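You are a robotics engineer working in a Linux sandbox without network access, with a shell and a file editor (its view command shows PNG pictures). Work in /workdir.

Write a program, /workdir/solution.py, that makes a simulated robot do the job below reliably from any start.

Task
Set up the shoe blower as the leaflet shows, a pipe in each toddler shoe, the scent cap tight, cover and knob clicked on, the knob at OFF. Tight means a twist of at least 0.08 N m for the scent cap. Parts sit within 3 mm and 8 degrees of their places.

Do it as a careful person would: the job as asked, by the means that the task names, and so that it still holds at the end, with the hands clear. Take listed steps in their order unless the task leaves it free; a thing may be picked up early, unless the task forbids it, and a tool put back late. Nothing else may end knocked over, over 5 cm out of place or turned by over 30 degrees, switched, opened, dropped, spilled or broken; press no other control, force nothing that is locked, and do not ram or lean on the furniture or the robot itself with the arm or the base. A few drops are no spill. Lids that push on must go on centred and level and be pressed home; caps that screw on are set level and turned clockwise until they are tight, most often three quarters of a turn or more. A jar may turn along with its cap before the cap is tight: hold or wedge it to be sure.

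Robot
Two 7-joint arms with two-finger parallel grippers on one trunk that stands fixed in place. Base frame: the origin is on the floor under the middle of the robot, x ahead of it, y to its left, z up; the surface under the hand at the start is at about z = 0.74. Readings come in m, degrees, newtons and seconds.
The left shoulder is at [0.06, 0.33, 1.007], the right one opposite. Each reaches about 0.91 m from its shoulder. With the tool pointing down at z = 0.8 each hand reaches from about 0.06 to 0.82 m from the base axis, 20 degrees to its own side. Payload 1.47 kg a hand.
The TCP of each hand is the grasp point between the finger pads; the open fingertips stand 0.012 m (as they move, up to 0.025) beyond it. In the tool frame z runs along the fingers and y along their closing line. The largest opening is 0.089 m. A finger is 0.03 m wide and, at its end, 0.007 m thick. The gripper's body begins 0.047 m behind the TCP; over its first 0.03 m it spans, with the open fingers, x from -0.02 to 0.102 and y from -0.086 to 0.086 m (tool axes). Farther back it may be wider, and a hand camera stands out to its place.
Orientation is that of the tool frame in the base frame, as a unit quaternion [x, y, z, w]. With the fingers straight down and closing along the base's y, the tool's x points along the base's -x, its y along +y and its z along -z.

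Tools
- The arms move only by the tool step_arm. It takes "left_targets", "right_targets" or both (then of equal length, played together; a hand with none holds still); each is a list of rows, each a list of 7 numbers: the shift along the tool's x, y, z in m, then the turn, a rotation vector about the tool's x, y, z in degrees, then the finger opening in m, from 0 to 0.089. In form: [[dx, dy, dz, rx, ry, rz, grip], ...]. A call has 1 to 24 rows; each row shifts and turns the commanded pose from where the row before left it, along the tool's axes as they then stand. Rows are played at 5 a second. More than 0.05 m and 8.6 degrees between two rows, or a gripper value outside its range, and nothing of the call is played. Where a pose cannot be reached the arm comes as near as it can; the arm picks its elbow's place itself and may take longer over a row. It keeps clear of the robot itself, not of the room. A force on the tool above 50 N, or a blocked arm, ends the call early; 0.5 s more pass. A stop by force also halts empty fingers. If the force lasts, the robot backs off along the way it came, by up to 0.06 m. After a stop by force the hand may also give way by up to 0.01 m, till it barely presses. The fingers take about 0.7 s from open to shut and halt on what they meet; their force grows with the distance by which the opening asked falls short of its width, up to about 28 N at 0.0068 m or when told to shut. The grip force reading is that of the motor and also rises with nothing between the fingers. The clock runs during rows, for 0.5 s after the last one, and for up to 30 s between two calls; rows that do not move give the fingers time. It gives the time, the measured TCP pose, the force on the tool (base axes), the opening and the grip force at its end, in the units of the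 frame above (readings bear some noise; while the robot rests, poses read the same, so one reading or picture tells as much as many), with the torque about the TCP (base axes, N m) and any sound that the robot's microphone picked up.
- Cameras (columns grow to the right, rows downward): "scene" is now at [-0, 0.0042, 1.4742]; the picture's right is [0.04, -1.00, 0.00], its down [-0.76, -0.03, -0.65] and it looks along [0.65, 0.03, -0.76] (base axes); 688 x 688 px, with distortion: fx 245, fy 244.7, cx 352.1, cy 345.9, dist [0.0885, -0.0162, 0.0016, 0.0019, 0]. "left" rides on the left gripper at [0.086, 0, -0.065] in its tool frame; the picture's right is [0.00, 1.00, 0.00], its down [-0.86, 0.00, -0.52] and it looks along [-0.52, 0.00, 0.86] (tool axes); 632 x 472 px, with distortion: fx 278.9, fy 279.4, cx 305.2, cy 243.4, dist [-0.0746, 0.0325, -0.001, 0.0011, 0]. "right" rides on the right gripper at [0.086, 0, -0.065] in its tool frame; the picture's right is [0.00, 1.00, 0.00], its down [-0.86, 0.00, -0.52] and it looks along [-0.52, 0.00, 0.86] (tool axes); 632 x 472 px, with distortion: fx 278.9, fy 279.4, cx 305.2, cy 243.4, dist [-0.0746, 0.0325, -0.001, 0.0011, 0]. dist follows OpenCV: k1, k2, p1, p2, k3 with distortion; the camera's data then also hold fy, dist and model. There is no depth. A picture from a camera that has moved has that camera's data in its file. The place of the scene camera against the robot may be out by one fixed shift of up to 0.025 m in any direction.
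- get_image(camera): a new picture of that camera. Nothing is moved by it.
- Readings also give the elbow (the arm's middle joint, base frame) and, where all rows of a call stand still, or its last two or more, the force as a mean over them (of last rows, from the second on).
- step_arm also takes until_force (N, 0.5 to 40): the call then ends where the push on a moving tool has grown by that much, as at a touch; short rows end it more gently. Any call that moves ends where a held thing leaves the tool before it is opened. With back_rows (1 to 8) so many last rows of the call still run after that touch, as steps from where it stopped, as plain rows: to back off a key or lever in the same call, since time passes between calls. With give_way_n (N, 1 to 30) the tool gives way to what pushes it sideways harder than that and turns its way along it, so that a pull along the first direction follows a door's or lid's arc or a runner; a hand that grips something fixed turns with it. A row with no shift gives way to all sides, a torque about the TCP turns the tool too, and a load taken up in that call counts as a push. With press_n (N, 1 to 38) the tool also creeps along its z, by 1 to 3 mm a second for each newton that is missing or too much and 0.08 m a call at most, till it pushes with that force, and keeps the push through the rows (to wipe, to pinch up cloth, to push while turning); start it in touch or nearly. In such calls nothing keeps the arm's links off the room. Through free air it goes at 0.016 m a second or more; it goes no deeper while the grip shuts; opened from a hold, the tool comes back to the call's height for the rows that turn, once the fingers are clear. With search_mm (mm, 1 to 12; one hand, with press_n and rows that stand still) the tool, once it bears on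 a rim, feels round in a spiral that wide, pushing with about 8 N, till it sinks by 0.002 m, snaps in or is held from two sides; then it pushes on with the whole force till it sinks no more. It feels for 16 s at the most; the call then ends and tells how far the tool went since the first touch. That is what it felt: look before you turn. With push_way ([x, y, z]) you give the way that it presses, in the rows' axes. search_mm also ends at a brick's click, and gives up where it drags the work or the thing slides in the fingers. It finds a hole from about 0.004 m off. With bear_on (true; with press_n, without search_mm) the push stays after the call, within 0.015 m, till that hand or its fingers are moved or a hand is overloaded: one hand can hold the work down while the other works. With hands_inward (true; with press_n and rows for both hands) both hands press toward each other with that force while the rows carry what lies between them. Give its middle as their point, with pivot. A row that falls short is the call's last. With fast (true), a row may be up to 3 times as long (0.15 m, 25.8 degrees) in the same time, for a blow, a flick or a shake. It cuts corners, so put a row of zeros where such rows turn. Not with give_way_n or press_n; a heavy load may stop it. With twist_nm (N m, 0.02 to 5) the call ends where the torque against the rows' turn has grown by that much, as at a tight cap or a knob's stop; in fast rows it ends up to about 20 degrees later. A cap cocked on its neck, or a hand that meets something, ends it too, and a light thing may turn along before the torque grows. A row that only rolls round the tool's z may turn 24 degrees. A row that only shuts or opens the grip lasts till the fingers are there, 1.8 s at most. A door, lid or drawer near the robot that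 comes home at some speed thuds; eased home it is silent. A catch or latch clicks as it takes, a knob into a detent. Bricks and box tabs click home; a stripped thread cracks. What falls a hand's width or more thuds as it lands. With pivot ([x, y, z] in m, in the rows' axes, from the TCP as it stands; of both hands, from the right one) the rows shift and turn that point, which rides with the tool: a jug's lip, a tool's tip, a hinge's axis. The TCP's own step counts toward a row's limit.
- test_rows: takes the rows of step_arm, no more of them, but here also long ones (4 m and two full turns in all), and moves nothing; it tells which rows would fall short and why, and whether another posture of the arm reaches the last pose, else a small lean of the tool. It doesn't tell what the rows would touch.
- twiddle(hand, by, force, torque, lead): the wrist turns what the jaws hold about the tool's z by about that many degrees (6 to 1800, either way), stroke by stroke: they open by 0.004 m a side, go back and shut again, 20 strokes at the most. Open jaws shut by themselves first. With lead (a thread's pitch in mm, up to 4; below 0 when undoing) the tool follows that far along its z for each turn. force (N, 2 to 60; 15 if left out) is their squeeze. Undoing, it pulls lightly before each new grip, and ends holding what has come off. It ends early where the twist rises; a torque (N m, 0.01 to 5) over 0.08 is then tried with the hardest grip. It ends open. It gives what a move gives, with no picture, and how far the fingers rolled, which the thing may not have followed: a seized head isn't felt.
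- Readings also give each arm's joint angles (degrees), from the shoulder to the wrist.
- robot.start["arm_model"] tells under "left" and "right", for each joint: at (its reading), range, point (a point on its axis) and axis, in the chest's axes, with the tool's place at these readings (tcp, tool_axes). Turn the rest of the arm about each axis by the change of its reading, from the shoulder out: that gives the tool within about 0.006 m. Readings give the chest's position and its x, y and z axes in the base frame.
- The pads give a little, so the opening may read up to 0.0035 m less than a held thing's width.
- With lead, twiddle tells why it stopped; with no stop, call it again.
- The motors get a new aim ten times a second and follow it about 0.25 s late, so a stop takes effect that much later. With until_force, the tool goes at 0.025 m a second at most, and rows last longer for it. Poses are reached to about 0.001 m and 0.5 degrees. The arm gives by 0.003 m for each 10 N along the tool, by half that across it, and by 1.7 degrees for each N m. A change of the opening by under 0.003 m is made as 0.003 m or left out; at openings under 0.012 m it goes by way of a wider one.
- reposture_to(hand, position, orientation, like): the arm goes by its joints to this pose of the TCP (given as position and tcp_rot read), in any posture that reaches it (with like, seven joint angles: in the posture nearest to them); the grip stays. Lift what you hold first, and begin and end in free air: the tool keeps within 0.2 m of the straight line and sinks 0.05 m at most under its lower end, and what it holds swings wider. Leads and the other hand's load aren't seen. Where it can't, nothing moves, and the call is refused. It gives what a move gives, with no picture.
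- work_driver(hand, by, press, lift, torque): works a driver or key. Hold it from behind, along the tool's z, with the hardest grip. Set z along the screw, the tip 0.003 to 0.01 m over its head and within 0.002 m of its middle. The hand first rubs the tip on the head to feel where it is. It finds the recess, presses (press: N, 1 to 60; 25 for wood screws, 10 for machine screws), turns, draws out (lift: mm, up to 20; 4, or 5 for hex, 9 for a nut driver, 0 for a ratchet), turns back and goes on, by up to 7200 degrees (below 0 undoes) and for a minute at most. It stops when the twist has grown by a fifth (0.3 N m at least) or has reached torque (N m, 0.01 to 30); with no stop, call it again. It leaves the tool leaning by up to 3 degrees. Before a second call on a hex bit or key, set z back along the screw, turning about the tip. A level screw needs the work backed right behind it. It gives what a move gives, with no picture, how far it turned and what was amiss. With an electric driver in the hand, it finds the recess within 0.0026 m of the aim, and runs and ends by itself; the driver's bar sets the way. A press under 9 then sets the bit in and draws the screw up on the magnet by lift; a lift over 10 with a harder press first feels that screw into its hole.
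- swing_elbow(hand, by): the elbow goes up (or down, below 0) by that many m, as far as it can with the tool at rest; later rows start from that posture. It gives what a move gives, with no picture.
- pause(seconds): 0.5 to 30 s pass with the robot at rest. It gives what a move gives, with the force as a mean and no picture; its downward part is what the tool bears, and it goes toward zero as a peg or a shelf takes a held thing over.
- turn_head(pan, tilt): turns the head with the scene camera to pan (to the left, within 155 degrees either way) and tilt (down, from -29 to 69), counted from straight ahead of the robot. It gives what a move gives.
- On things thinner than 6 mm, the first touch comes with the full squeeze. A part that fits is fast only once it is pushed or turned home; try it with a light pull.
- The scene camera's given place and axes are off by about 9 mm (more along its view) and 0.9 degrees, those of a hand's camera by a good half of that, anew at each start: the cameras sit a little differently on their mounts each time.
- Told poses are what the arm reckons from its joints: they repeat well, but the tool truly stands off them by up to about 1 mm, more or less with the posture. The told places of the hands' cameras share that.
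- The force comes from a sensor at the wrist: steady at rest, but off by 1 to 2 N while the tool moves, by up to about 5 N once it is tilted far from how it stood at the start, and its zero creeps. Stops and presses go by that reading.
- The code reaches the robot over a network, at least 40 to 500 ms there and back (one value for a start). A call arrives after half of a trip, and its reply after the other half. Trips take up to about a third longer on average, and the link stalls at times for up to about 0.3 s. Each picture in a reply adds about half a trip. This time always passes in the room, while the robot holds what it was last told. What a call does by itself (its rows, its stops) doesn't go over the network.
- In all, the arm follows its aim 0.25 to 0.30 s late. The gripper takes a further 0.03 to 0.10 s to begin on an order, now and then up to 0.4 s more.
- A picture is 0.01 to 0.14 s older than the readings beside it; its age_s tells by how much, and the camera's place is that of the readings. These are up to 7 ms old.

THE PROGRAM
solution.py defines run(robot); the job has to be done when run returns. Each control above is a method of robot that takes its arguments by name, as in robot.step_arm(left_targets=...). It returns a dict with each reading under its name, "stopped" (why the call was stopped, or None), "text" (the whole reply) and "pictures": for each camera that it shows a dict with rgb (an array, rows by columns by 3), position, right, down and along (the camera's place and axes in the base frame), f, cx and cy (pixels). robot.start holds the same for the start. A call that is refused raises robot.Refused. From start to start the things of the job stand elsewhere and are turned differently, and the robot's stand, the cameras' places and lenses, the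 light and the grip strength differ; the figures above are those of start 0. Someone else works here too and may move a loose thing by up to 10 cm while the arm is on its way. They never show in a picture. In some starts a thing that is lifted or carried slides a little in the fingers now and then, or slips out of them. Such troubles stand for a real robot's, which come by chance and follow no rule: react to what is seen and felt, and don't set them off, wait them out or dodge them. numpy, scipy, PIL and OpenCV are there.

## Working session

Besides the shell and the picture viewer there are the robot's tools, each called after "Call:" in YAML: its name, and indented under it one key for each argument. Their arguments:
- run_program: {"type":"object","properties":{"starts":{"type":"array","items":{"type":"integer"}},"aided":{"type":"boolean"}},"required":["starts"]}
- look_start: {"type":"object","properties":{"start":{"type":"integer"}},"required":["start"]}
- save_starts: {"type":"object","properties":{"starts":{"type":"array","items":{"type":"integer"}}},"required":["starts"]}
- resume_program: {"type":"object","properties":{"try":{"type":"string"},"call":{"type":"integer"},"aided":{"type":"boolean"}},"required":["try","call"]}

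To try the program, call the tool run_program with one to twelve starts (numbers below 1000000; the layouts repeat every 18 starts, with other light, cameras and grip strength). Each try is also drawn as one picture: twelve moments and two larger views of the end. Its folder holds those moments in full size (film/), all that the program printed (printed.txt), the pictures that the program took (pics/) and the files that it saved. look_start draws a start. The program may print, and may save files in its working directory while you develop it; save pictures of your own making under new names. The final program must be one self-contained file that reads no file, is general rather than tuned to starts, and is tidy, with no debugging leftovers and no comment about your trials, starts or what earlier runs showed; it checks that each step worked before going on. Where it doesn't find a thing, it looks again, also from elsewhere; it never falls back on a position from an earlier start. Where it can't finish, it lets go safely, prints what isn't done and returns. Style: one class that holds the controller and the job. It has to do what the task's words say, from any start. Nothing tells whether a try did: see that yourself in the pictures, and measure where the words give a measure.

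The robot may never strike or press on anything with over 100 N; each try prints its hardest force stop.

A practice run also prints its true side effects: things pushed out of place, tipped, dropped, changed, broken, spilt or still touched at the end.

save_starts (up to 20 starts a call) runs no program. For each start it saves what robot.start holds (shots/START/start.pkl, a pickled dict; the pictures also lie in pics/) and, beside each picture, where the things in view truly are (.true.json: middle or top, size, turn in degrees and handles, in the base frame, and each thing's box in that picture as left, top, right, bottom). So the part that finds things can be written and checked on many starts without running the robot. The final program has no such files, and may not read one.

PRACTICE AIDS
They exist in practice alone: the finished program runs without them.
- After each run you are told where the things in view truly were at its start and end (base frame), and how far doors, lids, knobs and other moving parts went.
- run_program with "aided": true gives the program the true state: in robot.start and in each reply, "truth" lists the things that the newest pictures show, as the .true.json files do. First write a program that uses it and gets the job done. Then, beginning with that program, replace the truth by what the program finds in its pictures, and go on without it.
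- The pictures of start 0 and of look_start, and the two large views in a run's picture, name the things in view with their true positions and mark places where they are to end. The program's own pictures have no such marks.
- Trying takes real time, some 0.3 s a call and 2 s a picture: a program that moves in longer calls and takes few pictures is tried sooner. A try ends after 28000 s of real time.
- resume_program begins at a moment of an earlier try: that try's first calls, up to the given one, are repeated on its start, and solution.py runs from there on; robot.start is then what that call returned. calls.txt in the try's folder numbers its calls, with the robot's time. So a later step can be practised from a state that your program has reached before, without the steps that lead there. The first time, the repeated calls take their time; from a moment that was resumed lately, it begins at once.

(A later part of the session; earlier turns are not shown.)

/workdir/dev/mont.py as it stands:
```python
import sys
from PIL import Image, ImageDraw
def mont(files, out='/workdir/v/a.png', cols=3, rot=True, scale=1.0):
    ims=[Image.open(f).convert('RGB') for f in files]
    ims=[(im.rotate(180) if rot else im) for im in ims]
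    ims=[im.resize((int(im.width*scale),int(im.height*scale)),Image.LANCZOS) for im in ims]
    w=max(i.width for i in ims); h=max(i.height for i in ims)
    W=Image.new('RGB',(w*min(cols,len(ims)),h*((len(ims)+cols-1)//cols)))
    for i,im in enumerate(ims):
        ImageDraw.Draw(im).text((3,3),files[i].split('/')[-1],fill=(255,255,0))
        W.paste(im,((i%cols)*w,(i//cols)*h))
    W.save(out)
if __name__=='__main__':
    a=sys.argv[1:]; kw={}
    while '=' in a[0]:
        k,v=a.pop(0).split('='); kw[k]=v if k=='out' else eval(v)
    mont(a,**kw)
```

View /workdir/v/a.png

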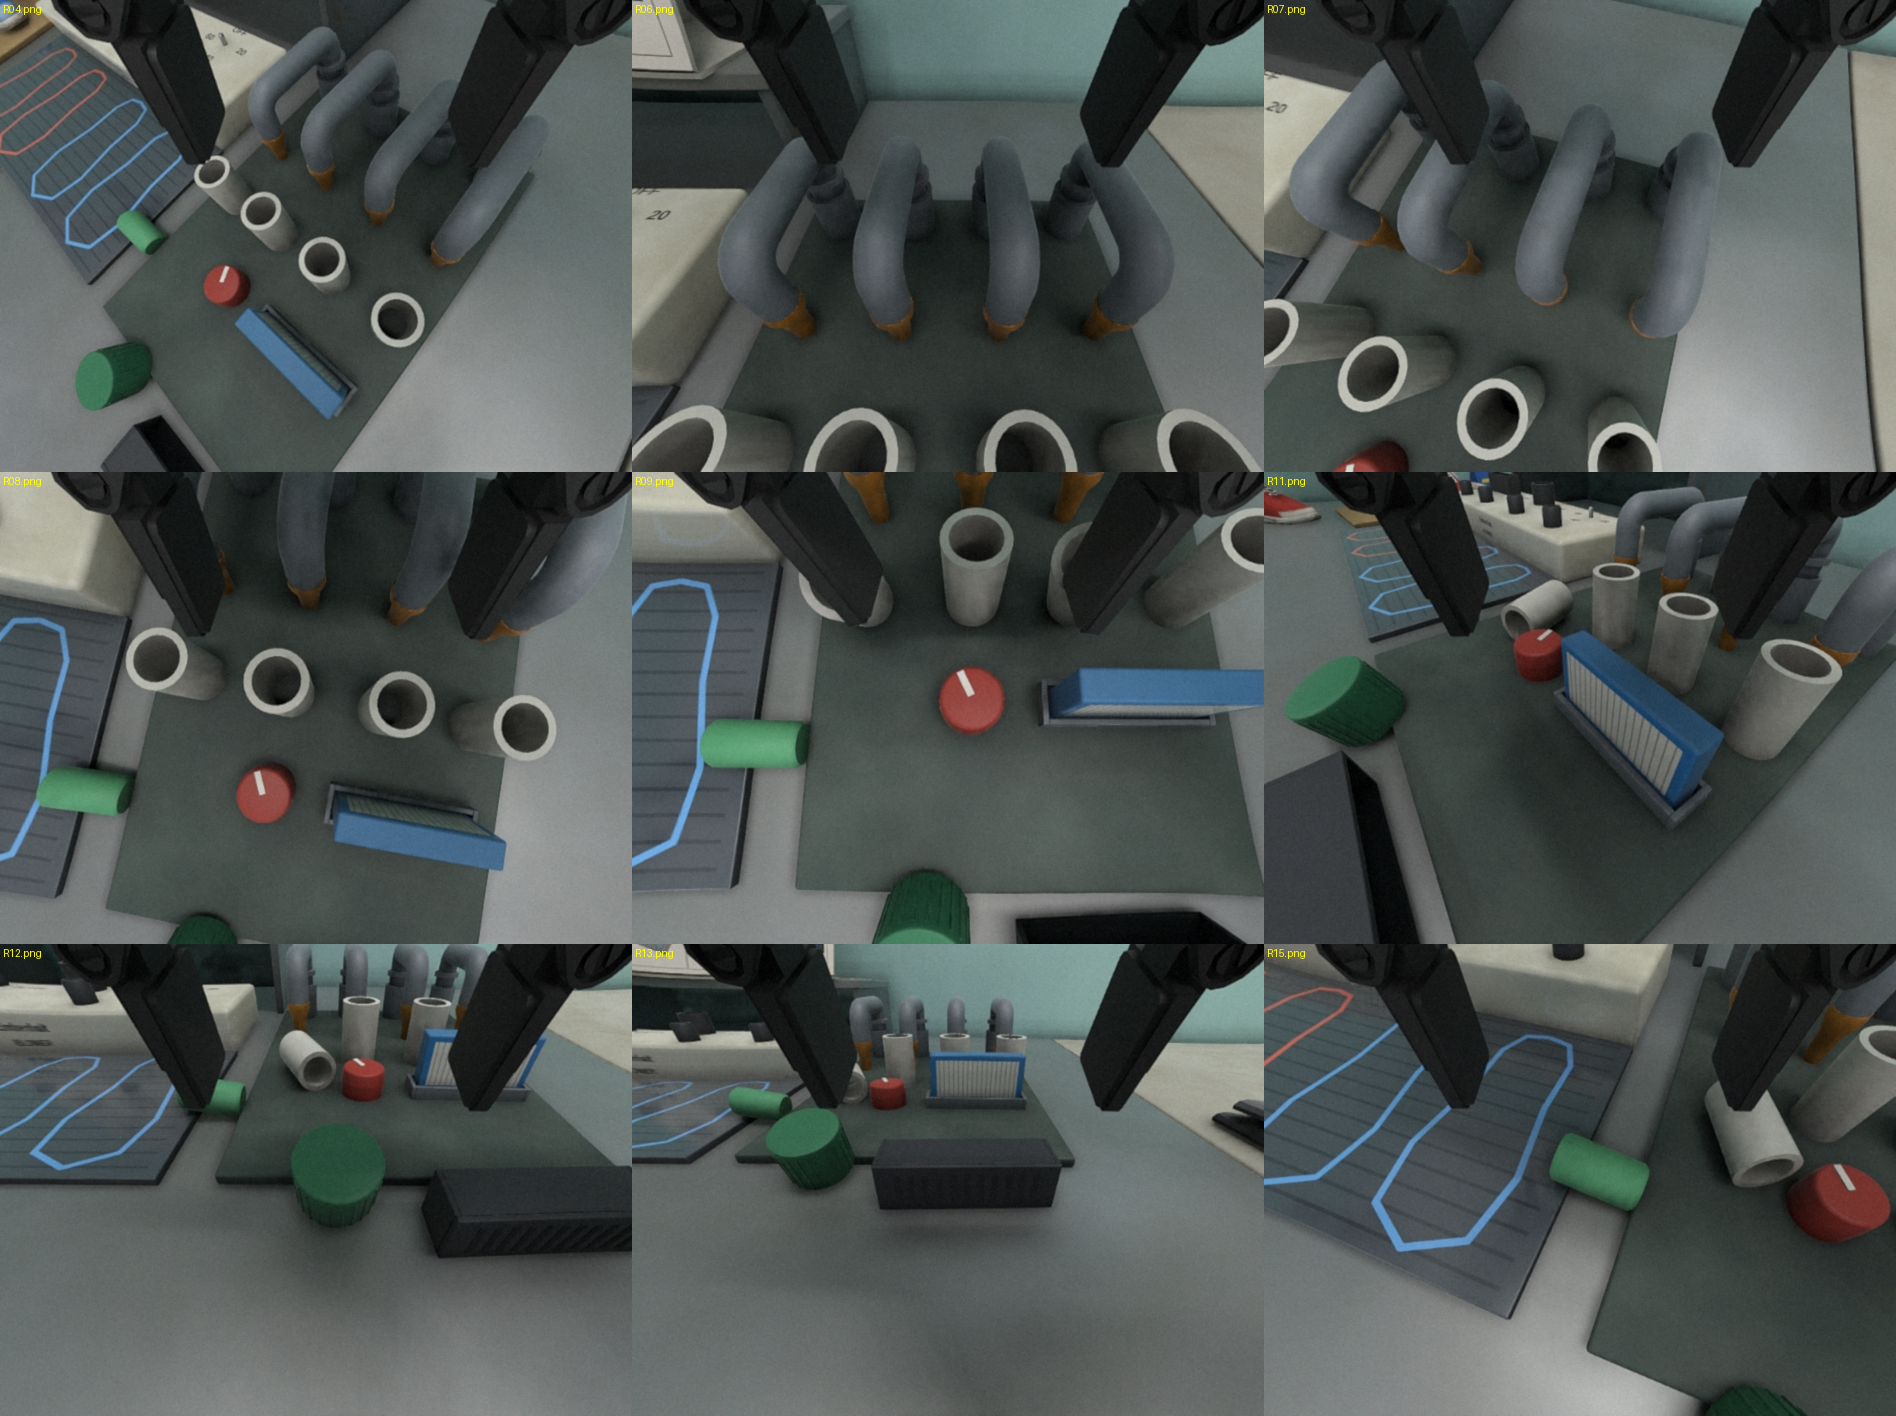

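View /workdir/v/b.png

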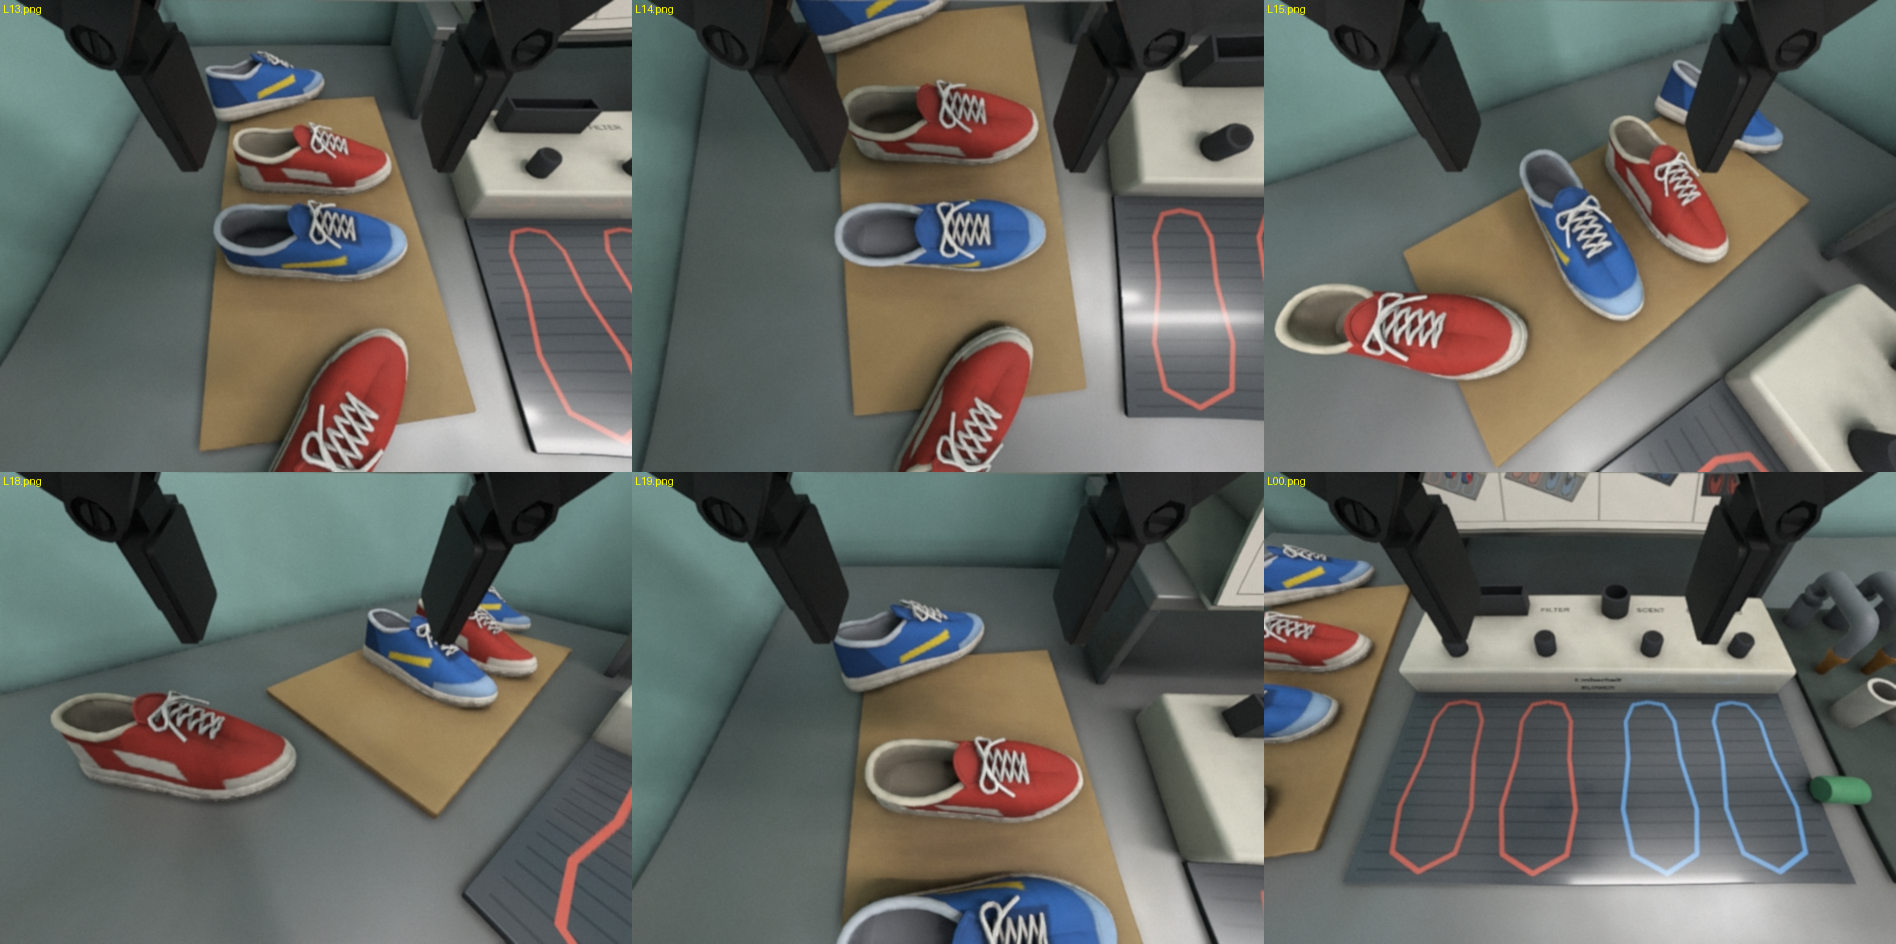

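```bash
cd /workdir && cat > dev/cam.py <<'EOF'
import pickle, glob, numpy as np, cv2
from scipy.spatial.transform import Rotation as Rot
from scipy.optimize import least_squares
np.set_printoptions(precision=4, suppress=True, linewidth=170)
class V:
    def __init__(s, pic, corr=np.zeros(6)):
        if isinstance(pic,str): s.name=pic; pic=pickle.load(open(pic,'rb'))
        s.pic=pic; s.rgb=pic['rgb']
        R=np.column_stack([pic['right'],pic['down'],pic['along']]); u,_,vt=np.linalg.svd(R); s.R0=u@vt; s.p0=np.array(pic['position'],float)
        s.K=np.array([[pic['f'],0,pic['cx']],[0,pic['fy'],pic['cy']],[0,0,1.]]); s.d=np.array(pic['dist'],float)
        s.set(corr)
    def set(s,c):
        s.R=s.R0@Rot.from_rotvec(c[3:6]).as_matrix(); s.p=s.p0+s.R0@c[:3]
    def proj(s,P):
        q=(np.asarray(P,float)-s.p)@s.R; x=q[...,0]/q[...,2]; y=q[...,1]/q[...,2]
        k1,k2,p1,p2,k3=s.d; r=x*x+y*y; g=1+r*(k1+r*(k2+r*k3))
        return np.stack([(x*g+2*p1*x*y+p2*(r+2*x*x))*s.K[0,0]+s.K[0,2],(y*g+p1*(r+2*y*y)+2*p2*x*y)*s.K[1,1]+s.K[1,2]],-1)
    def norm(s,uv):
        n=cv2.undistortPointsIter(np.asarray(uv,float).reshape(-1,1,2),s.K,s.d,None,None,(3,30,1e-9)).reshape(-1,2)
        return np.column_stack([n,np.ones(len(n))])
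    def ray(s,uv):
        d=s.norm(uv)@s.R.T; return d/np.linalg.norm(d,axis=1,keepdims=True)
    def plane(s,uv,z):
        d=s.ray(uv); return s.p+d*((z-s.p[2])/d[:,2])[:,None]
    def ortho(s,o,ex,ey,w,h,res):
        j,i=np.meshgrid(np.arange(w),np.arange(h)); P=np.array(o)+res*(j[...,None]*np.array(ex)+i[...,None]*np.array(ey))
        uv=s.proj(P).astype(np.float32); return cv2.remap(s.rgb,uv[...,0],uv[...,1],cv2.INTER_CUBIC)
def tri(vs,uvs):
    A=np.zeros((3,3)); b=np.zeros(3)
    for v,uv in zip(vs,uvs):
        d=v.ray(uv)[0]; M=np.eye(3)-np.outer(d,d); A+=M; b+=M@v.p
    return np.linalg.solve(A,b)
def calib(vs,verbose=True):
    sift=cv2.SIFT_create(contrastThreshold=0.015,enable_precise_upscale=True); F=[]
    for v in vs:
        g=cv2.cvtColor(v.rgb,cv2.COLOR_RGB2GRAY); k,d=sift.detectAndCompute(g,None); F.append((np.array([a.pt for a in k]),d))
    M=[]; bf=cv2.BFMatcher()
    for i in range(len(vs)):
        for j in range(i):
            if np.linalg.norm(vs[i].p-vs[j].p)<0.02: continue
            m=[a for a,b in bf.knnMatch(F[i][1],F[j][1],2) if a.distance<0.7*b.distance]
            if not m: continue
            a=F[i][0][[x.queryIdx for x in m]]; b=F[j][0][[x.trainIdx for x in m]]
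            ok=np.linalg.norm(a-b,axis=1)>3
            if ok.sum()>=6: M.append((i,j,vs[i].norm(a[ok]),vs[j].norm(b[ok])))
    n=len(vs)
    def res(c,keep=None,per=False):
        for k,v in enumerate(vs): v.set(c[:6]+(c[6+6*k:12+6*k] if per else 0))
        out=[]
        for i,j,a,b in M:
            A=a@vs[i].R.T; B=b@vs[j].R.T; t=vs[i].p-vs[j].p
            na=np.cross(t,B); nb=np.cross(t,A)
            out.append(280*np.sum(A*na,1)/np.sqrt(np.sum((na@vs[i].R)[:,:2]**2,1)+np.sum((nb@vs[j].R)[:,:2]**2,1)))
        r=np.concatenate(out)
        if keep is not None: r=r[keep]
        if per: r=np.r_[r,0.4*(c[6:].reshape(-1,6)/np.array([.0005]*3+[.001]*3)).ravel()]
        return r
    c=np.zeros(6); keep=np.abs(res(c))<12
    for th in (3,1.5,1.5):
        c=least_squares(res,c,args=(keep,),loss='cauchy',f_scale=th/3,x_scale=0.003).x; keep=np.abs(res(c))<th
    r=res(c,keep)
    if verbose: print(len(M),keep.sum(),len(keep),'rms',r.std(),c[:3]*1000,np.degrees(c[3:]))
    cc=least_squares(res,np.r_[c,np.zeros(6*n)],args=(keep,True),loss='cauchy',f_scale=0.6,x_scale=0.003).x
    r=res(cc,keep,True)
    if verbose: print('per-view rms',r[:keep.sum()].std(),cc[:3]*1000,np.degrees(cc[3:6]),'view sd',cc[6:].reshape(-1,6).std(0)*1000)
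    return cc
def load(d,h):
    import os
    vs=[V(f) for f in sorted(glob.glob(f'{d}/{h}[0-9]*.pkl'))]
    fn=f'{d}/cal_{h}.npy'
    if not os.path.exists(fn): np.save(fn,calib(vs))
    c=np.load(fn)
    for k,v in enumerate(vs): v.set(c[:6]+c[6+6*k:12+6*k]); v.corr=c[:6]
    return vs
EOF
cd dev && time python3 -c "
from cam import *
L=load('../runs/004_start3','L'); R=load('../runs/004_start3','R')
for h,vs in (('left',L),('right',R)):
  for v in vs[:4]:
    T=Rot.from_quat(v.pic[h+'_tcp_rot']).as_matrix(); print((v.p0-v.pic[h+'_position'])@T, (T.T@v.R0).ravel())
"
python3 -c "
import pickle,numpy as np
np.set_printoptions(precision=4, suppress=True, linewidth=170)
for s in range(0,18,2):
    st=pickle.load(open(f'/workdir/shots/{s}/start.pkl','rb'))
    for c in ('left','right','scene'):
        p=st['pictures'][c]; print(s,c,p['rgb'].shape,p['f'],p['cx'],p['cy'],p['dist'],end=' | ')
    print()
"
```

```text
182 1347 6090 rms 0.5677368609204556 [-2.9582  1.0005 -3.8171] [-0.0634  0.0036 -0.2506]
per-view rms 0.4960520930591246 [-2.7531  1.7795 -4.5471] [-0.0275 -0.0817 -0.2364] view sd [0.2495 0.1652 0.1806 0.7094 0.5805 0.539 ]
186 1117 5540 rms 0.5894318121675413 [ 2.4186 -0.0553  6.994 ] [-0.3726  0.4888 -0.549 ]
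per-view rms 0.5250709306512698 [ 2.5919 -0.144   7.3696] [-0.384   0.4949 -0.5274] view sd [0.2633 0.174  0.2196 0.6855 0.4646 0.595 ]
[ 0.0863 -0.0006 -0.0645] [ 0.     -0.8561 -0.5168  1.     -0.0005  0.0009 -0.001  -0.5168  0.8561]
[ 0.0863 -0.0003 -0.0642] [ 0.0005 -0.8564 -0.5164  1.     -0.0001  0.0011 -0.001  -0.5164  0.8564]
[ 0.0859 -0.0003 -0.064 ] [ 0.0004 -0.857  -0.5153  1.      0.      0.0008 -0.0007 -0.5153  0.857 ]
[ 0.0861  0.     -0.0642] [-0.0014 -0.8563 -0.5165  1.     -0.0026  0.0015 -0.0026 -0.5165  0.8563]
[ 0.0863  0.0003 -0.0641] [-0.0014 -0.8557 -0.5175  1.     -0.002   0.0006 -0.0016 -0.5175  0.8557]
[ 0.0859  0.     -0.0644] [-0.0033 -0.8561 -0.5168  1.     -0.0038 -0.0002 -0.0018 -0.5168  0.8561]
[ 0.0853 -0.     -0.0647] [-0.0008 -0.8566 -0.516   1.     -0.0015  0.001  -0.0016 -0.516   0.8566]
[ 0.0853  0.0009 -0.0647] [ 0.0017 -0.8565 -0.5162  1.      0.0009  0.0018 -0.0011 -0.5162  0.8565]
0 left (472, 632, 3) 278.9 305.2 243.4 [-0.0746  0.0325 -0.001   0.0011  0.    ] | 0 right (472, 632, 3) 278.9 305.2 243.4 [-0.0746  0.0325 -0.001   0.0011  0.    ] | 0 scene (688, 688, 3) 245.0 352.1 345.9 [ 0.0885 -0.0162  0.0016  0.0019  0.    ] | 
2 left (472, 632, 3) 278.9 305.2 243.4 [-0.0746  0.0325 -0.001   0.0011  0.    ] | 2 right (472, 632, 3) 278.9 305.2 243.4 [-0.0746  0.0325 -0.001   0.0011  0.    ] | 2 scene (688, 688, 3) 259.8 352.1 345.9 [ 0.0885 -0.0162  0.0016  0.0019  0.    ] | 
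4 left (472, 632, 3) 278.9 305.2 243.4 [-0.0746  0.0325 -0.001   0.0011  0.    ] | 4 right (472, 632, 3) 278.9 305.2 243.4 [-0.0746  0.0325 -0.001   0.0011  0.    ] | 4 scene (688, 688, 3) 317.2 352.1 345.9 [ 0.0885 -0.0162  0.0016  0.0019  0.    ] | 
6 left (472, 632, 3) 278.9 305.2 243.4 [-0.0746  0.0325 -0.001   0.0011  0.    ] | 6 right (472, 632, 3) 278.9 305.2 243.4 [-0.0746  0.0325 -0.001   0.0011  0.    ] | 6 scene (688, 688, 3) 253.6 352.1 345.9 [ 0.0885 -0.0162  0.0016  0.0019  0.    ] | 
8 left (472, 632, 3) 278.9 305.2 243.4 [-0.0746  0.0325 -0.001   0.0011  0.    ] | 8 right (472, 632, 3) 278.9 305.2 243.4 [-0.0746  0.0325 -0.001   0.0011  0.    ] | 8 scene (688, 688, 3) 286.5 352.1 345.9 [ 0.0885 -0.0162  0.0016  0.0019  0.    ] | 
10 left (472, 632, 3) 278.9 305.2 243.4 [-0.0746  0.0325 -0.001   0.0011  0.    ] | 10 right (472, 632, 3) 278.9 305.2 243.4 [-0.0746  0.0325 -0.001   0.0011  0.    ] | 10 scene (688, 688, 3) 272.0 352.1 345.9 [ 0.0885 -0.0162  0.0016  0.0019  0.    ] | 
12 left (472, 632, 3) 278.9 305.2 243.4 [-0.0746  0.0325 -0.001   0.0011  0.    ] | 12 right (472, 632, 3) 278.9 305.2 243.4 [-0.0746  0.0325 -0.001   0.0011  0.    ] | 12 scene (688, 688, 3) 320.1 352.1 345.9 [ 0.0885 -0.0162  0.0016  0.0019  0.    ] | 
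14 left (472, 632, 3) 278.9 305.2 243.4 [-0.0746  0.0325 -0.001   0.0011  0.    ] | 14 right (472, 632, 3) 278.9 305.2 243.4 [-0.0746  0.0325 -0.001   0.0011  0.    ] | 14 scene (688, 688, 3) 319.9 352.1 345.9 [ 0.0885 -0.0162  0.0016  0.0019  0.    ] | 
16 left (472, 632, 3) 278.9 305.2 243.4 [-0.0746  0.0325 -0.001   0.0011  0.    ] | 16 right (472, 632, 3) 278.9 305.2 243.4 [-0.0746  0.0325 -0.001   0.0011  0.    ] | 16 scene (688, 688, 3) 269.1 352.1 345.9 [ 0.0885 -0.0162  0.0016  0.0019  0.    ] | 
real	0m34.009s
user	0m40.256s
sys	0m0.405s
```

```bash
cd /workdir/dev && cat > m1.py <<'EOF'
from cam import *
L=load('../runs/004_start3','L'); R=load('../runs/004_start3','R')
def sweep(vs,x0,x1,y0,y1,zs,res=0.0005):
    out=[]
    for z in zs:
        ims=[]
        for v in vs:
            im=v.ortho([x1,y1,z],[0,-1,0],[-1,0,0],int((y1-y0)/res),int((x1-x0)/res),res).astype(np.float32)
            g=im.mean(2); g=cv2.GaussianBlur(g,(0,0),1)-cv2.GaussianBlur(g,(0,0),5); ims.append(g/np.linalg.norm(g))
        out.append(np.linalg.norm(np.mean(ims,0)))
    return zs[np.argmax(out)],max(out)
print('mat',sweep([L[i] for i in (0,1,2,3,12)],0.52,0.62,0.12,0.30,np.arange(0.735,0.755,0.0005)))
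print('top',sweep([L[i] for i in (4,5,7,8,9)],0.705,0.735,0.21,0.25,np.arange(0.77,0.80,0.0005)))
print('matR',sweep([R[i] for i in (0,1,8,9,15)],0.50,0.60,-0.03,0.03,np.arange(0.735,0.755,0.0005)))
from PIL import Image, ImageDraw
def grid(v,x0,x1,y0,y1,z,res,step=0.01):
    im=Image.fromarray(v.ortho([x1,y1,z],[0,-1,0],[-1,0,0],int((y1-y0)/res),int((x1-x0)/res),res)); d=ImageDraw.Draw(im)
    for x in np.arange(np.ceil(x0/step)*step,x1,step):
        d.line([(0,(x1-x)/res),(8,(x1-x)/res)],fill=(255,255,0)); d.text((10,(x1-x)/res-5),'%.0f'%(x*1000),fill=(255,255,0))
        for y in np.arange(np.ceil(y0/step)*step,y1,step): d.point([((y1-y)/res,(x1-x)/res)],fill=(255,0,255))
    for y in np.arange(np.ceil(y0/step)*step,y1,step):
        d.line([((y1-y)/res,0),((y1-y)/res,8)],fill=(255,255,0)); d.text(((y1-y)/res-8,10),'%.0f'%(y*1000),fill=(255,255,0))
    return im
if __name__=='__main__':
    a=grid(L[3],0.44,0.66,-0.06,0.40,0.746,0.0004,0.02); b=grid(L[3],0.62,0.78,-0.06,0.40,0.79,0.0004,0.02)
    W=Image.new('RGB',(a.width,a.height+b.height)); W.paste(b,(0,0)); W.paste(a,(0,b.height)); W.save('../v/a.png')
EOF
python3 m1.py
```

```text
mat (np.float64(0.7464999999999987), np.float32(0.94563645))
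top (np.float64(0.7859999999999983), np.float32(0.8186627))
matR (np.float64(0.7454999999999988), np.float32(0.9033705))
```

View /workdir/v/a.png

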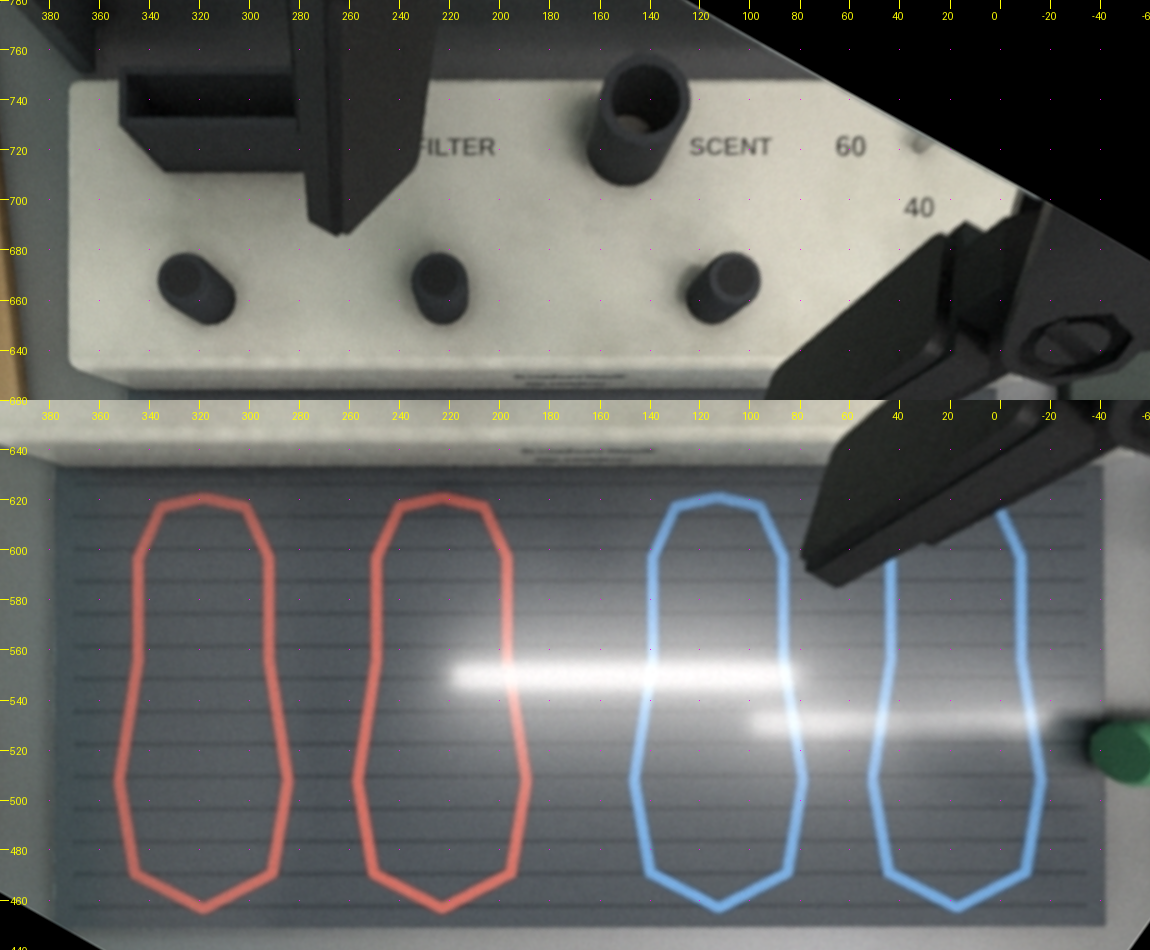

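```bash
cd /workdir
cd dev && cat > k1.py <<'EOF'
import pickle, numpy as np
from scipy.spatial.transform import Rotation as Rot
np.set_printoptions(precision=4, suppress=True, linewidth=170)
for s in (0,5):
  st=pickle.load(open(f'/workdir/shots/{s}/start.pkl','rb'))
  for h in ('left','right'):
    m=st['arm_model'][h]; P=np.array(m['point']); A=np.array(m['axis']); A/=np.linalg.norm(A,axis=1,keepdims=True); q=np.radians(m['at'])
    t=np.array(m['tcp']); T=np.array(m['tool_axes']).T
    for i in range(6,-1,-1):
        R=Rot.from_rotvec(-q[i]*A[i]).as_matrix()
        t=P[i]+R@(t-P[i]); T=R@T
        P[i+1:]=P[i]+(P[i+1:]-P[i])@R.T; A[i+1:]=A[i+1:]@R.T
    print(s,h); print(np.c_[P,A]); print(t,T.ravel())
EOF
python3 k1.py
```

```text
0 left
[[ 0.06    0.33    0.      0.      0.     -1.    ]
 [ 0.06    0.33    0.     -0.0001  1.      0.    ]
 [ 0.06    0.33    0.293   0.      0.     -1.    ]
 [ 0.1125  0.33    0.293  -0.      1.      0.    ]
 [ 0.035   0.33    0.6355  0.      0.     -1.    ]
 [ 0.035   0.33    0.6355  0.      1.      0.0001]
 [-0.0411  0.33    0.7325  0.      0.     -1.    ]]
[-0.0411  0.3299  0.8823] [-1. -0. -0.  0. -1. -0. -0. -0.  1.]
0 right
[[ 0.06   -0.33    0.      0.      0.      1.    ]
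 [ 0.06   -0.33    0.      0.0001  1.      0.    ]
 [ 0.06   -0.33    0.293   0.      0.      1.    ]
 [ 0.1125 -0.3299  0.293   0.0001  1.      0.    ]
 [ 0.035  -0.33    0.6356  0.0001 -0.      1.    ]
 [ 0.035  -0.33    0.6356  0.0002  1.     -0.    ]
 [-0.0409 -0.3299  0.7326 -0.      0.0001  1.    ]]
[-0.0409 -0.3299  0.8824] [-1.     -0.0002 -0.      0.0002 -1.      0.0001 -0.      0.0001  1.    ]
5 left
[[ 0.06    0.33    0.      0.      0.     -1.    ]
 [ 0.06    0.33    0.      0.      1.      0.    ]
 [ 0.06    0.3299  0.293  -0.     -0.     -1.    ]
 [ 0.1126  0.33    0.293   0.      1.      0.    ]
 [ 0.0351  0.33    0.6354 -0.      0.0001 -1.    ]
 [ 0.0351  0.33    0.6354  0.      1.     -0.    ]
 [-0.0409  0.33    0.7324 -0.0001  0.     -1.    ]]
[-0.041   0.33    0.8822] [-1.     -0.      0.0001  0.     -1.     -0.      0.0001 -0.      1.    ]
5 right
[[ 0.06   -0.33    0.      0.      0.      1.    ]
 [ 0.06   -0.33    0.     -0.      1.      0.    ]
 [ 0.06   -0.33    0.293  -0.      0.      1.    ]
 [ 0.1125 -0.33    0.293  -0.0001  1.     -0.    ]
 [ 0.035  -0.33    0.6356  0.0001  0.      1.    ]
 [ 0.035  -0.33    0.6356 -0.      1.      0.    ]
 [-0.041  -0.33    0.7326  0.0001 -0.0001  1.    ]]
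[-0.0411 -0.33    0.8824] [-1.     -0.      0.0001  0.     -1.     -0.0001  0.0001 -0.0001  1.    ]
```

```bash
cd /workdir/dev && cat > p0_head.py <<'EOF'
"""Sets up the shoe blower from its leaflet with two arms and their hand cameras."""
from itertools import product
from types import SimpleNamespace as Record

import cv2
import numpy as np
from scipy.optimize import linear_sum_assignment
from scipy.spatial import cKDTree
from scipy.spatial.transform import Rotation

MM = 0.001
HANDS = ("left", "right")
UP = np.array([0.0, 0.0, 1.0])
OPEN = 0.089


# ---------------------------------------------------------------- poses (4 x 4 matrices)

def spin(axis, degrees):
    """Turn about x, y or z (axis 0, 1 or 2); an array of angles gives an array of poses."""
    angle = np.radians(degrees)
    i, j = (axis + 1) % 3, (axis + 2) % 3
    pose = np.tile(np.eye(4), np.shape(angle) + (1, 1))
    pose[..., i, i] = pose[..., j, j] = np.cos(angle)
    pose[..., j, i] = np.sin(angle)
    pose[..., i, j] = -np.sin(angle)
    return pose


def shift(*offset):
    offset = np.asarray(offset[0] if len(offset) == 1 else offset, float)
    pose = np.tile(np.eye(4), offset.shape[:-1] + (1, 1))
    pose[..., :3, 3] = offset
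    return pose


def pose_of(position, rotation):
    pose = shift(position)
    pose[..., :3, :3] = rotation
    return pose


def inverse(pose):
    back = np.swapaxes(pose[..., :3, :3], -1, -2)
    return pose_of(-(back @ pose[..., :3, 3:])[..., 0], back)


def apply(pose, points):
    return points @ np.swapaxes(pose[..., :3, :3], -1, -2) + pose[..., None, :3, 3]


def twist(change):
    """The pose of a small change: three shifts and a rotation vector."""
    return pose_of(change[:3], Rotation.from_rotvec(change[3:]).as_matrix())


def unit(vectors):
    return vectors / np.maximum(np.linalg.norm(vectors, axis=-1, keepdims=True), 1e-12)


def wrap(degrees):
    return (degrees + 180.0) % 360.0 - 180.0


def gap(a, b):
    """Distance and angle in degrees between two poses."""
    cosine = (np.sum(a[..., :3, :3] * b[..., :3, :3], axis=(-1, -2)) - 1) / 2
    return np.linalg.norm(a[..., :3, 3] - b[..., :3, 3], axis=-1), np.degrees(np.arccos(np.clip(cosine, -1, 1)))


def blend(a, b, share):
    turn = Rotation.from_matrix(a[:3, :3].T @ b[:3, :3]).as_rotvec()
    return pose_of(a[:3, 3] + share * (b[:3, 3] - a[:3, 3]), a[:3, :3] @ Rotation.from_rotvec(share * turn).as_matrix())


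def tilt_of(pose):
    return np.degrees(np.arccos(np.clip(pose[..., 2, 2], -1, 1)))


def yaw_of(pose):
    return np.degrees(np.arctan2(pose[..., 1, 0], pose[..., 0, 0]))


def hand_at(position, heading=0.0, pitch=0.0):
    """Tool pose with the fingers down, leaning by pitch toward heading, the camera behind them."""
    return shift(position) @ spin(2, heading) @ spin(1, 180.0 - np.asarray(pitch))

EOF
cat > p1_kin.py <<'EOF'

# ---------------------------------------------------------------- the arms

SHOULDER = {"left": np.array([0.06, 0.33, 1.007]), "right": np.array([0.06, -0.33, 1.007])}
SIDE = {"left": 1.0, "right": -1.0}
UPPER_ARM = np.array([0.0525, 0.0, 0.293])
FOREARM = np.array([-0.0775, 0.0, 0.3425])
WRIST = np.array([-0.076, 0.0, 0.2468])
LOWEST = np.array([-175.0, -116.0, -175.0, -3.0, -175.0, -95.0, -175.0])
HIGHEST = np.array([175.0, 118.0, 175.0, 181.0, 175.0, 178.0, 175.0])


def forward(hand, joints):
    """Tool pose and the chain of link ends (shoulder, elbow, wrist, flange) at these joint angles."""
    q = np.moveaxis(np.asarray(joints, float), -1, 0)
    roll = -SIDE[hand] * q
    elbow = shift(SHOULDER[hand]) @ spin(2, roll[0]) @ spin(1, q[1]) @ spin(2, roll[2]) @ shift(UPPER_ARM) @ spin(1, q[3])
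    wrist = elbow @ shift(FOREARM) @ spin(2, roll[4]) @ spin(1, q[5])
    tool = wrist @ shift(WRIST) @ spin(2, roll[6] + 180.0)
    chain = [np.broadcast_to(shift(SHOULDER[hand]), tool.shape), elbow, elbow @ shift(FOREARM[0], 0, 0.06), wrist,
             tool @ shift(0, 0, -WRIST[2]), tool @ shift(0, 0, -0.13)]
    return tool, np.stack([link[..., :3, 3] for link in chain], -2)


def postures(hand, tools, step=4.0):
    """All postures that reach the tool poses, sampled along the last joint, each with its strain."""
    last = np.arange(-172.0, 172.1, step)
    frame = np.asarray(tools)[..., None, None, :, :] @ spin(2, -180.0 - last)[:, None]
    axes = frame[..., :3, :3]
    wrist = frame[..., :3, 3] - axes @ WRIST - SHOULDER[hand]
    upper, fore = np.linalg.norm(UPPER_ARM), np.linalg.norm(FOREARM)
    straight = np.arctan2(UPPER_ARM[0], UPPER_ARM[2]) - np.arctan2(FOREARM[0], FOREARM[2])
    with np.errstate(invalid="ignore"):
        q4 = straight + np.arccos((np.sum(wrist ** 2, -1) - upper ** 2 - fore ** 2) / (2 * upper * fore))
        across = UPPER_ARM[0] * np.cos(q4) - UPPER_ARM[2] * np.sin(q4) + FOREARM[0]
        along = UPPER_ARM[0] * np.sin(q4) + UPPER_ARM[2] * np.cos(q4) + FOREARM[2]
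        a, b, c = np.moveaxis((wrist[..., None, :] @ axes)[..., 0, :], -1, 0)
        q6 = np.array([1.0, -1.0]) * np.arccos(along / np.hypot(a, c)) - np.arctan2(a, c)
        q5 = np.arctan2(0.0, across) - np.arctan2(b, a * np.cos(q6) + c * np.sin(q6))
        q4, q5, q6 = np.degrees(np.broadcast_arrays(q4, q5, q6))
        arm = frame @ spin(1, -q6) @ spin(2, -q5) @ spin(1, -q4)
        q1 = np.degrees(np.arctan2(arm[..., 1, 2], arm[..., 0, 2]))
        q3 = np.degrees(np.arctan2(arm[..., 2, 1], -arm[..., 2, 0]))
        q = np.stack(np.broadcast_arrays(q1, tilt_of(arm), q3, q4, wrap(q5), wrap(q6), last[:, None]), -1)
        q[..., ::2] *= -SIDE[hand]
        elbow = arm[..., :3, :3] @ UPPER_ARM
        outward = SIDE[hand] * np.sum(unit(np.cross(UP, wrist)) * arm[..., :3, 2], -1)
        margin = np.minimum(q - LOWEST, HIGHEST - q).min(-1)
        strain = (4 * (outward - 0.2) ** 2 + (q[..., 4] / 90) ** 2 + np.maximum(0, 1 - margin / 25) ** 2 * 2
                  + np.maximum(0, (60 - q4) / 20) ** 2 + np.maximum(0, (25 - q[..., 5]) / 30) ** 2
                  + np.maximum(0, 1 - q[..., 1] / 12) ** 2)
        usable = (margin > 4) & (q4 > 36) & (elbow[..., 2] > 0.02) & (outward > -0.45) & (np.abs(q[..., 4]) < 110)
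    shape = q.shape[:-3] + (-1,)
    return q.reshape(shape + (7,)), np.where(usable, strain, np.inf).reshape(shape)

EOF
cat > k2.py <<'EOF'
exec(open('p0_head.py').read()+open('p1_kin.py').read())
import pickle,time
np.set_printoptions(precision=3, suppress=True, linewidth=170)
st=pickle.load(open(f'/workdir/shots/0/start.pkl','rb'))
for h in HANDS:
    T,ch=forward(h,st[h+'_joint angles']); print(T[:3].ravel(),st[h+'_position'],ch[1],st[h+'_elbow'])
    q,s=postures(h,T); i=np.argmin(s); print(q[i],s[i],gap(forward(h,q[i])[0],T))
def t(h,p,hd,pi):
    q,s=postures(h,hand_at(p,hd,pi),2); i=np.argmin(s); print(h,p,hd,pi,q[i].round(),round(s[i],2))
for pi in (0,10,15,20,25,30):
    t('left',[.767,.05,.81],0,pi); t('right',[.767,-.067,.80],0,pi); t('right',[.767,.05,.81],0,pi)
for hd in range(-180,180,30): t('left',[.6,.4,.8],hd,0)
t('left',[.767,.193,.82],90,0);t('left',[.767,.193,.82],-90,20)
t0=time.time(); postures('left',hand_at(np.tile([.6,.4,.8],(1000,1)),np.arange(1000.),np.zeros(1000))); print(time.time()-t0)
EOF
python3 k2.py
```

```text
[-1.    -0.    -0.     0.383 -0.     1.     0.     0.079  0.     0.    -1.     1.093] [0.3834, 0.0793, 1.0933] [0.048 0.342 1.304] [0.0478, 0.342, 1.304]
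[ -95.566   17.93   141.044  109.933  -11.222   84.308 -132.   ] 0.019634059633919294 (np.float64(4.815412394636862e-16), np.float64(1.2074182697257333e-06))
[-1.    -0.001  0.002  0.401 -0.001  1.    -0.001 -0.232 -0.002 -0.001 -1.     1.066] [0.401, -0.2319, 1.0654] [ 0.06  -0.483  1.262] [0.06, -0.4841, 1.262]
[-130.099   27.756  153.644  123.968  -12.16    81.367 -152.   ] 0.086435359964073 (np.float64(2.3551386880256624e-16), np.float64(0.0))
left [0.767, 0.05, 0.81] 0 0 [ nan  nan  nan  nan  nan  nan 172.] inf
right [0.767, -0.067, 0.8] 0 0 [  nan   nan   nan   nan   nan   nan -172.] inf
right [0.767, 0.05, 0.81] 0 0 [  nan   nan   nan   nan   nan   nan -172.] inf
left [0.767, 0.05, 0.81] 0 10 [ nan  nan  nan  nan  nan  nan 172.] inf
right [0.767, -0.067, 0.8] 0 10 [  16.   68.   15.   42.  -20.   63. -152.] 0.96
right [0.767, 0.05, 0.81] 0 10 [  nan   nan   nan   nan   nan   nan -172.] inf
left [0.767, 0.05, 0.81] 0 15 [  17.   63.   13.   51.  -21.   54. -148.] 0.29
right [0.767, -0.067, 0.8] 0 15 [  14.   61.   14.   56.  -22.   51. -148.] 0.14
right [0.767, 0.05, 0.81] 0 15 [  nan   nan   nan   nan   nan   nan -172.] inf
left [0.767, 0.05, 0.81] 0 20 [  17.   58.   11.   62.  -24.   44. -144.] 0.12
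right [0.767, -0.067, 0.8] 0 20 [  15.   57.   12.   65.  -25.   42. -144.] 0.12
right [0.767, 0.05, 0.81] 0 20 [  nan   nan   nan   nan   nan   nan -172.] inf
left [0.767, 0.05, 0.81] 0 25 [  17.   55.   10.   69.  -30.   36. -138.] 0.16
right [0.767, -0.067, 0.8] 0 25 [  17.   54.    7.   72.  -27.   33. -140.] 0.17
right [0.767, 0.05, 0.81] 0 25 [  31.   71.    1.   40.  -17.   49. -140.] 1.23
left [0.767, 0.05, 0.81] 0 30 [  19.   53.    6.   75.  -34.   28. -132.] 0.23
right [0.767, -0.067, 0.8] 0 30 [  17.   52.    6.   77.  -35.   26. -132.] 0.24
right [0.767, 0.05, 0.81] 0 30 [  32.   65.   -1.   52.  -23.   39. -134.] 0.41
left [0.6, 0.4, 0.8] -180 0 [-26.  28.  20. 110. -14.  44.   2.] 0.04
left [0.6, 0.4, 0.8] -150 0 [-26.  28.  20. 110. -14.  44.  32.] 0.04
left [0.6, 0.4, 0.8] -120 0 [-26.  28.  20. 110. -14.  44.  62.] 0.04
left [0.6, 0.4, 0.8] -90 0 [-26.  28.  20. 110. -14.  44.  92.] 0.04
left [0.6, 0.4, 0.8] -60 0 [-26.  28.  20. 110. -14.  44. 122.] 0.04
left [0.6, 0.4, 0.8] -30 0 [-22.  28.  16. 110. -11.  44. 150.] 0.05
left [0.6, 0.4, 0.8] 0 0 [ -55.   42.   54.  108.  -42.   53. -160.] 0.8
left [0.6, 0.4, 0.8] 30 0 [ -26.   28.   20.  110.  -14.   44. -148.] 0.04
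left [0.6, 0.4, 0.8] 60 0 [ -26.   28.   20.  110.  -14.   44. -118.] 0.04
left [0.6, 0.4, 0.8] 90 0 [-26.  28.  20. 110. -14.  44. -88.] 0.04
left [0.6, 0.4, 0.8] 120 0 [-26.  28.  20. 110. -14.  44. -58.] 0.04
left [0.6, 0.4, 0.8] 150 0 [-26.  28.  20. 110. -14.  44. -28.] 0.04
left [0.767, 0.193, 0.82] 90 0 [ nan  nan  nan  nan  nan  nan 172.] inf
left [0.767, 0.193, 0.82] -90 20 [-5. 65. 24. 47. -2. 68. 96.] 0.42
0.17607474327087402
```

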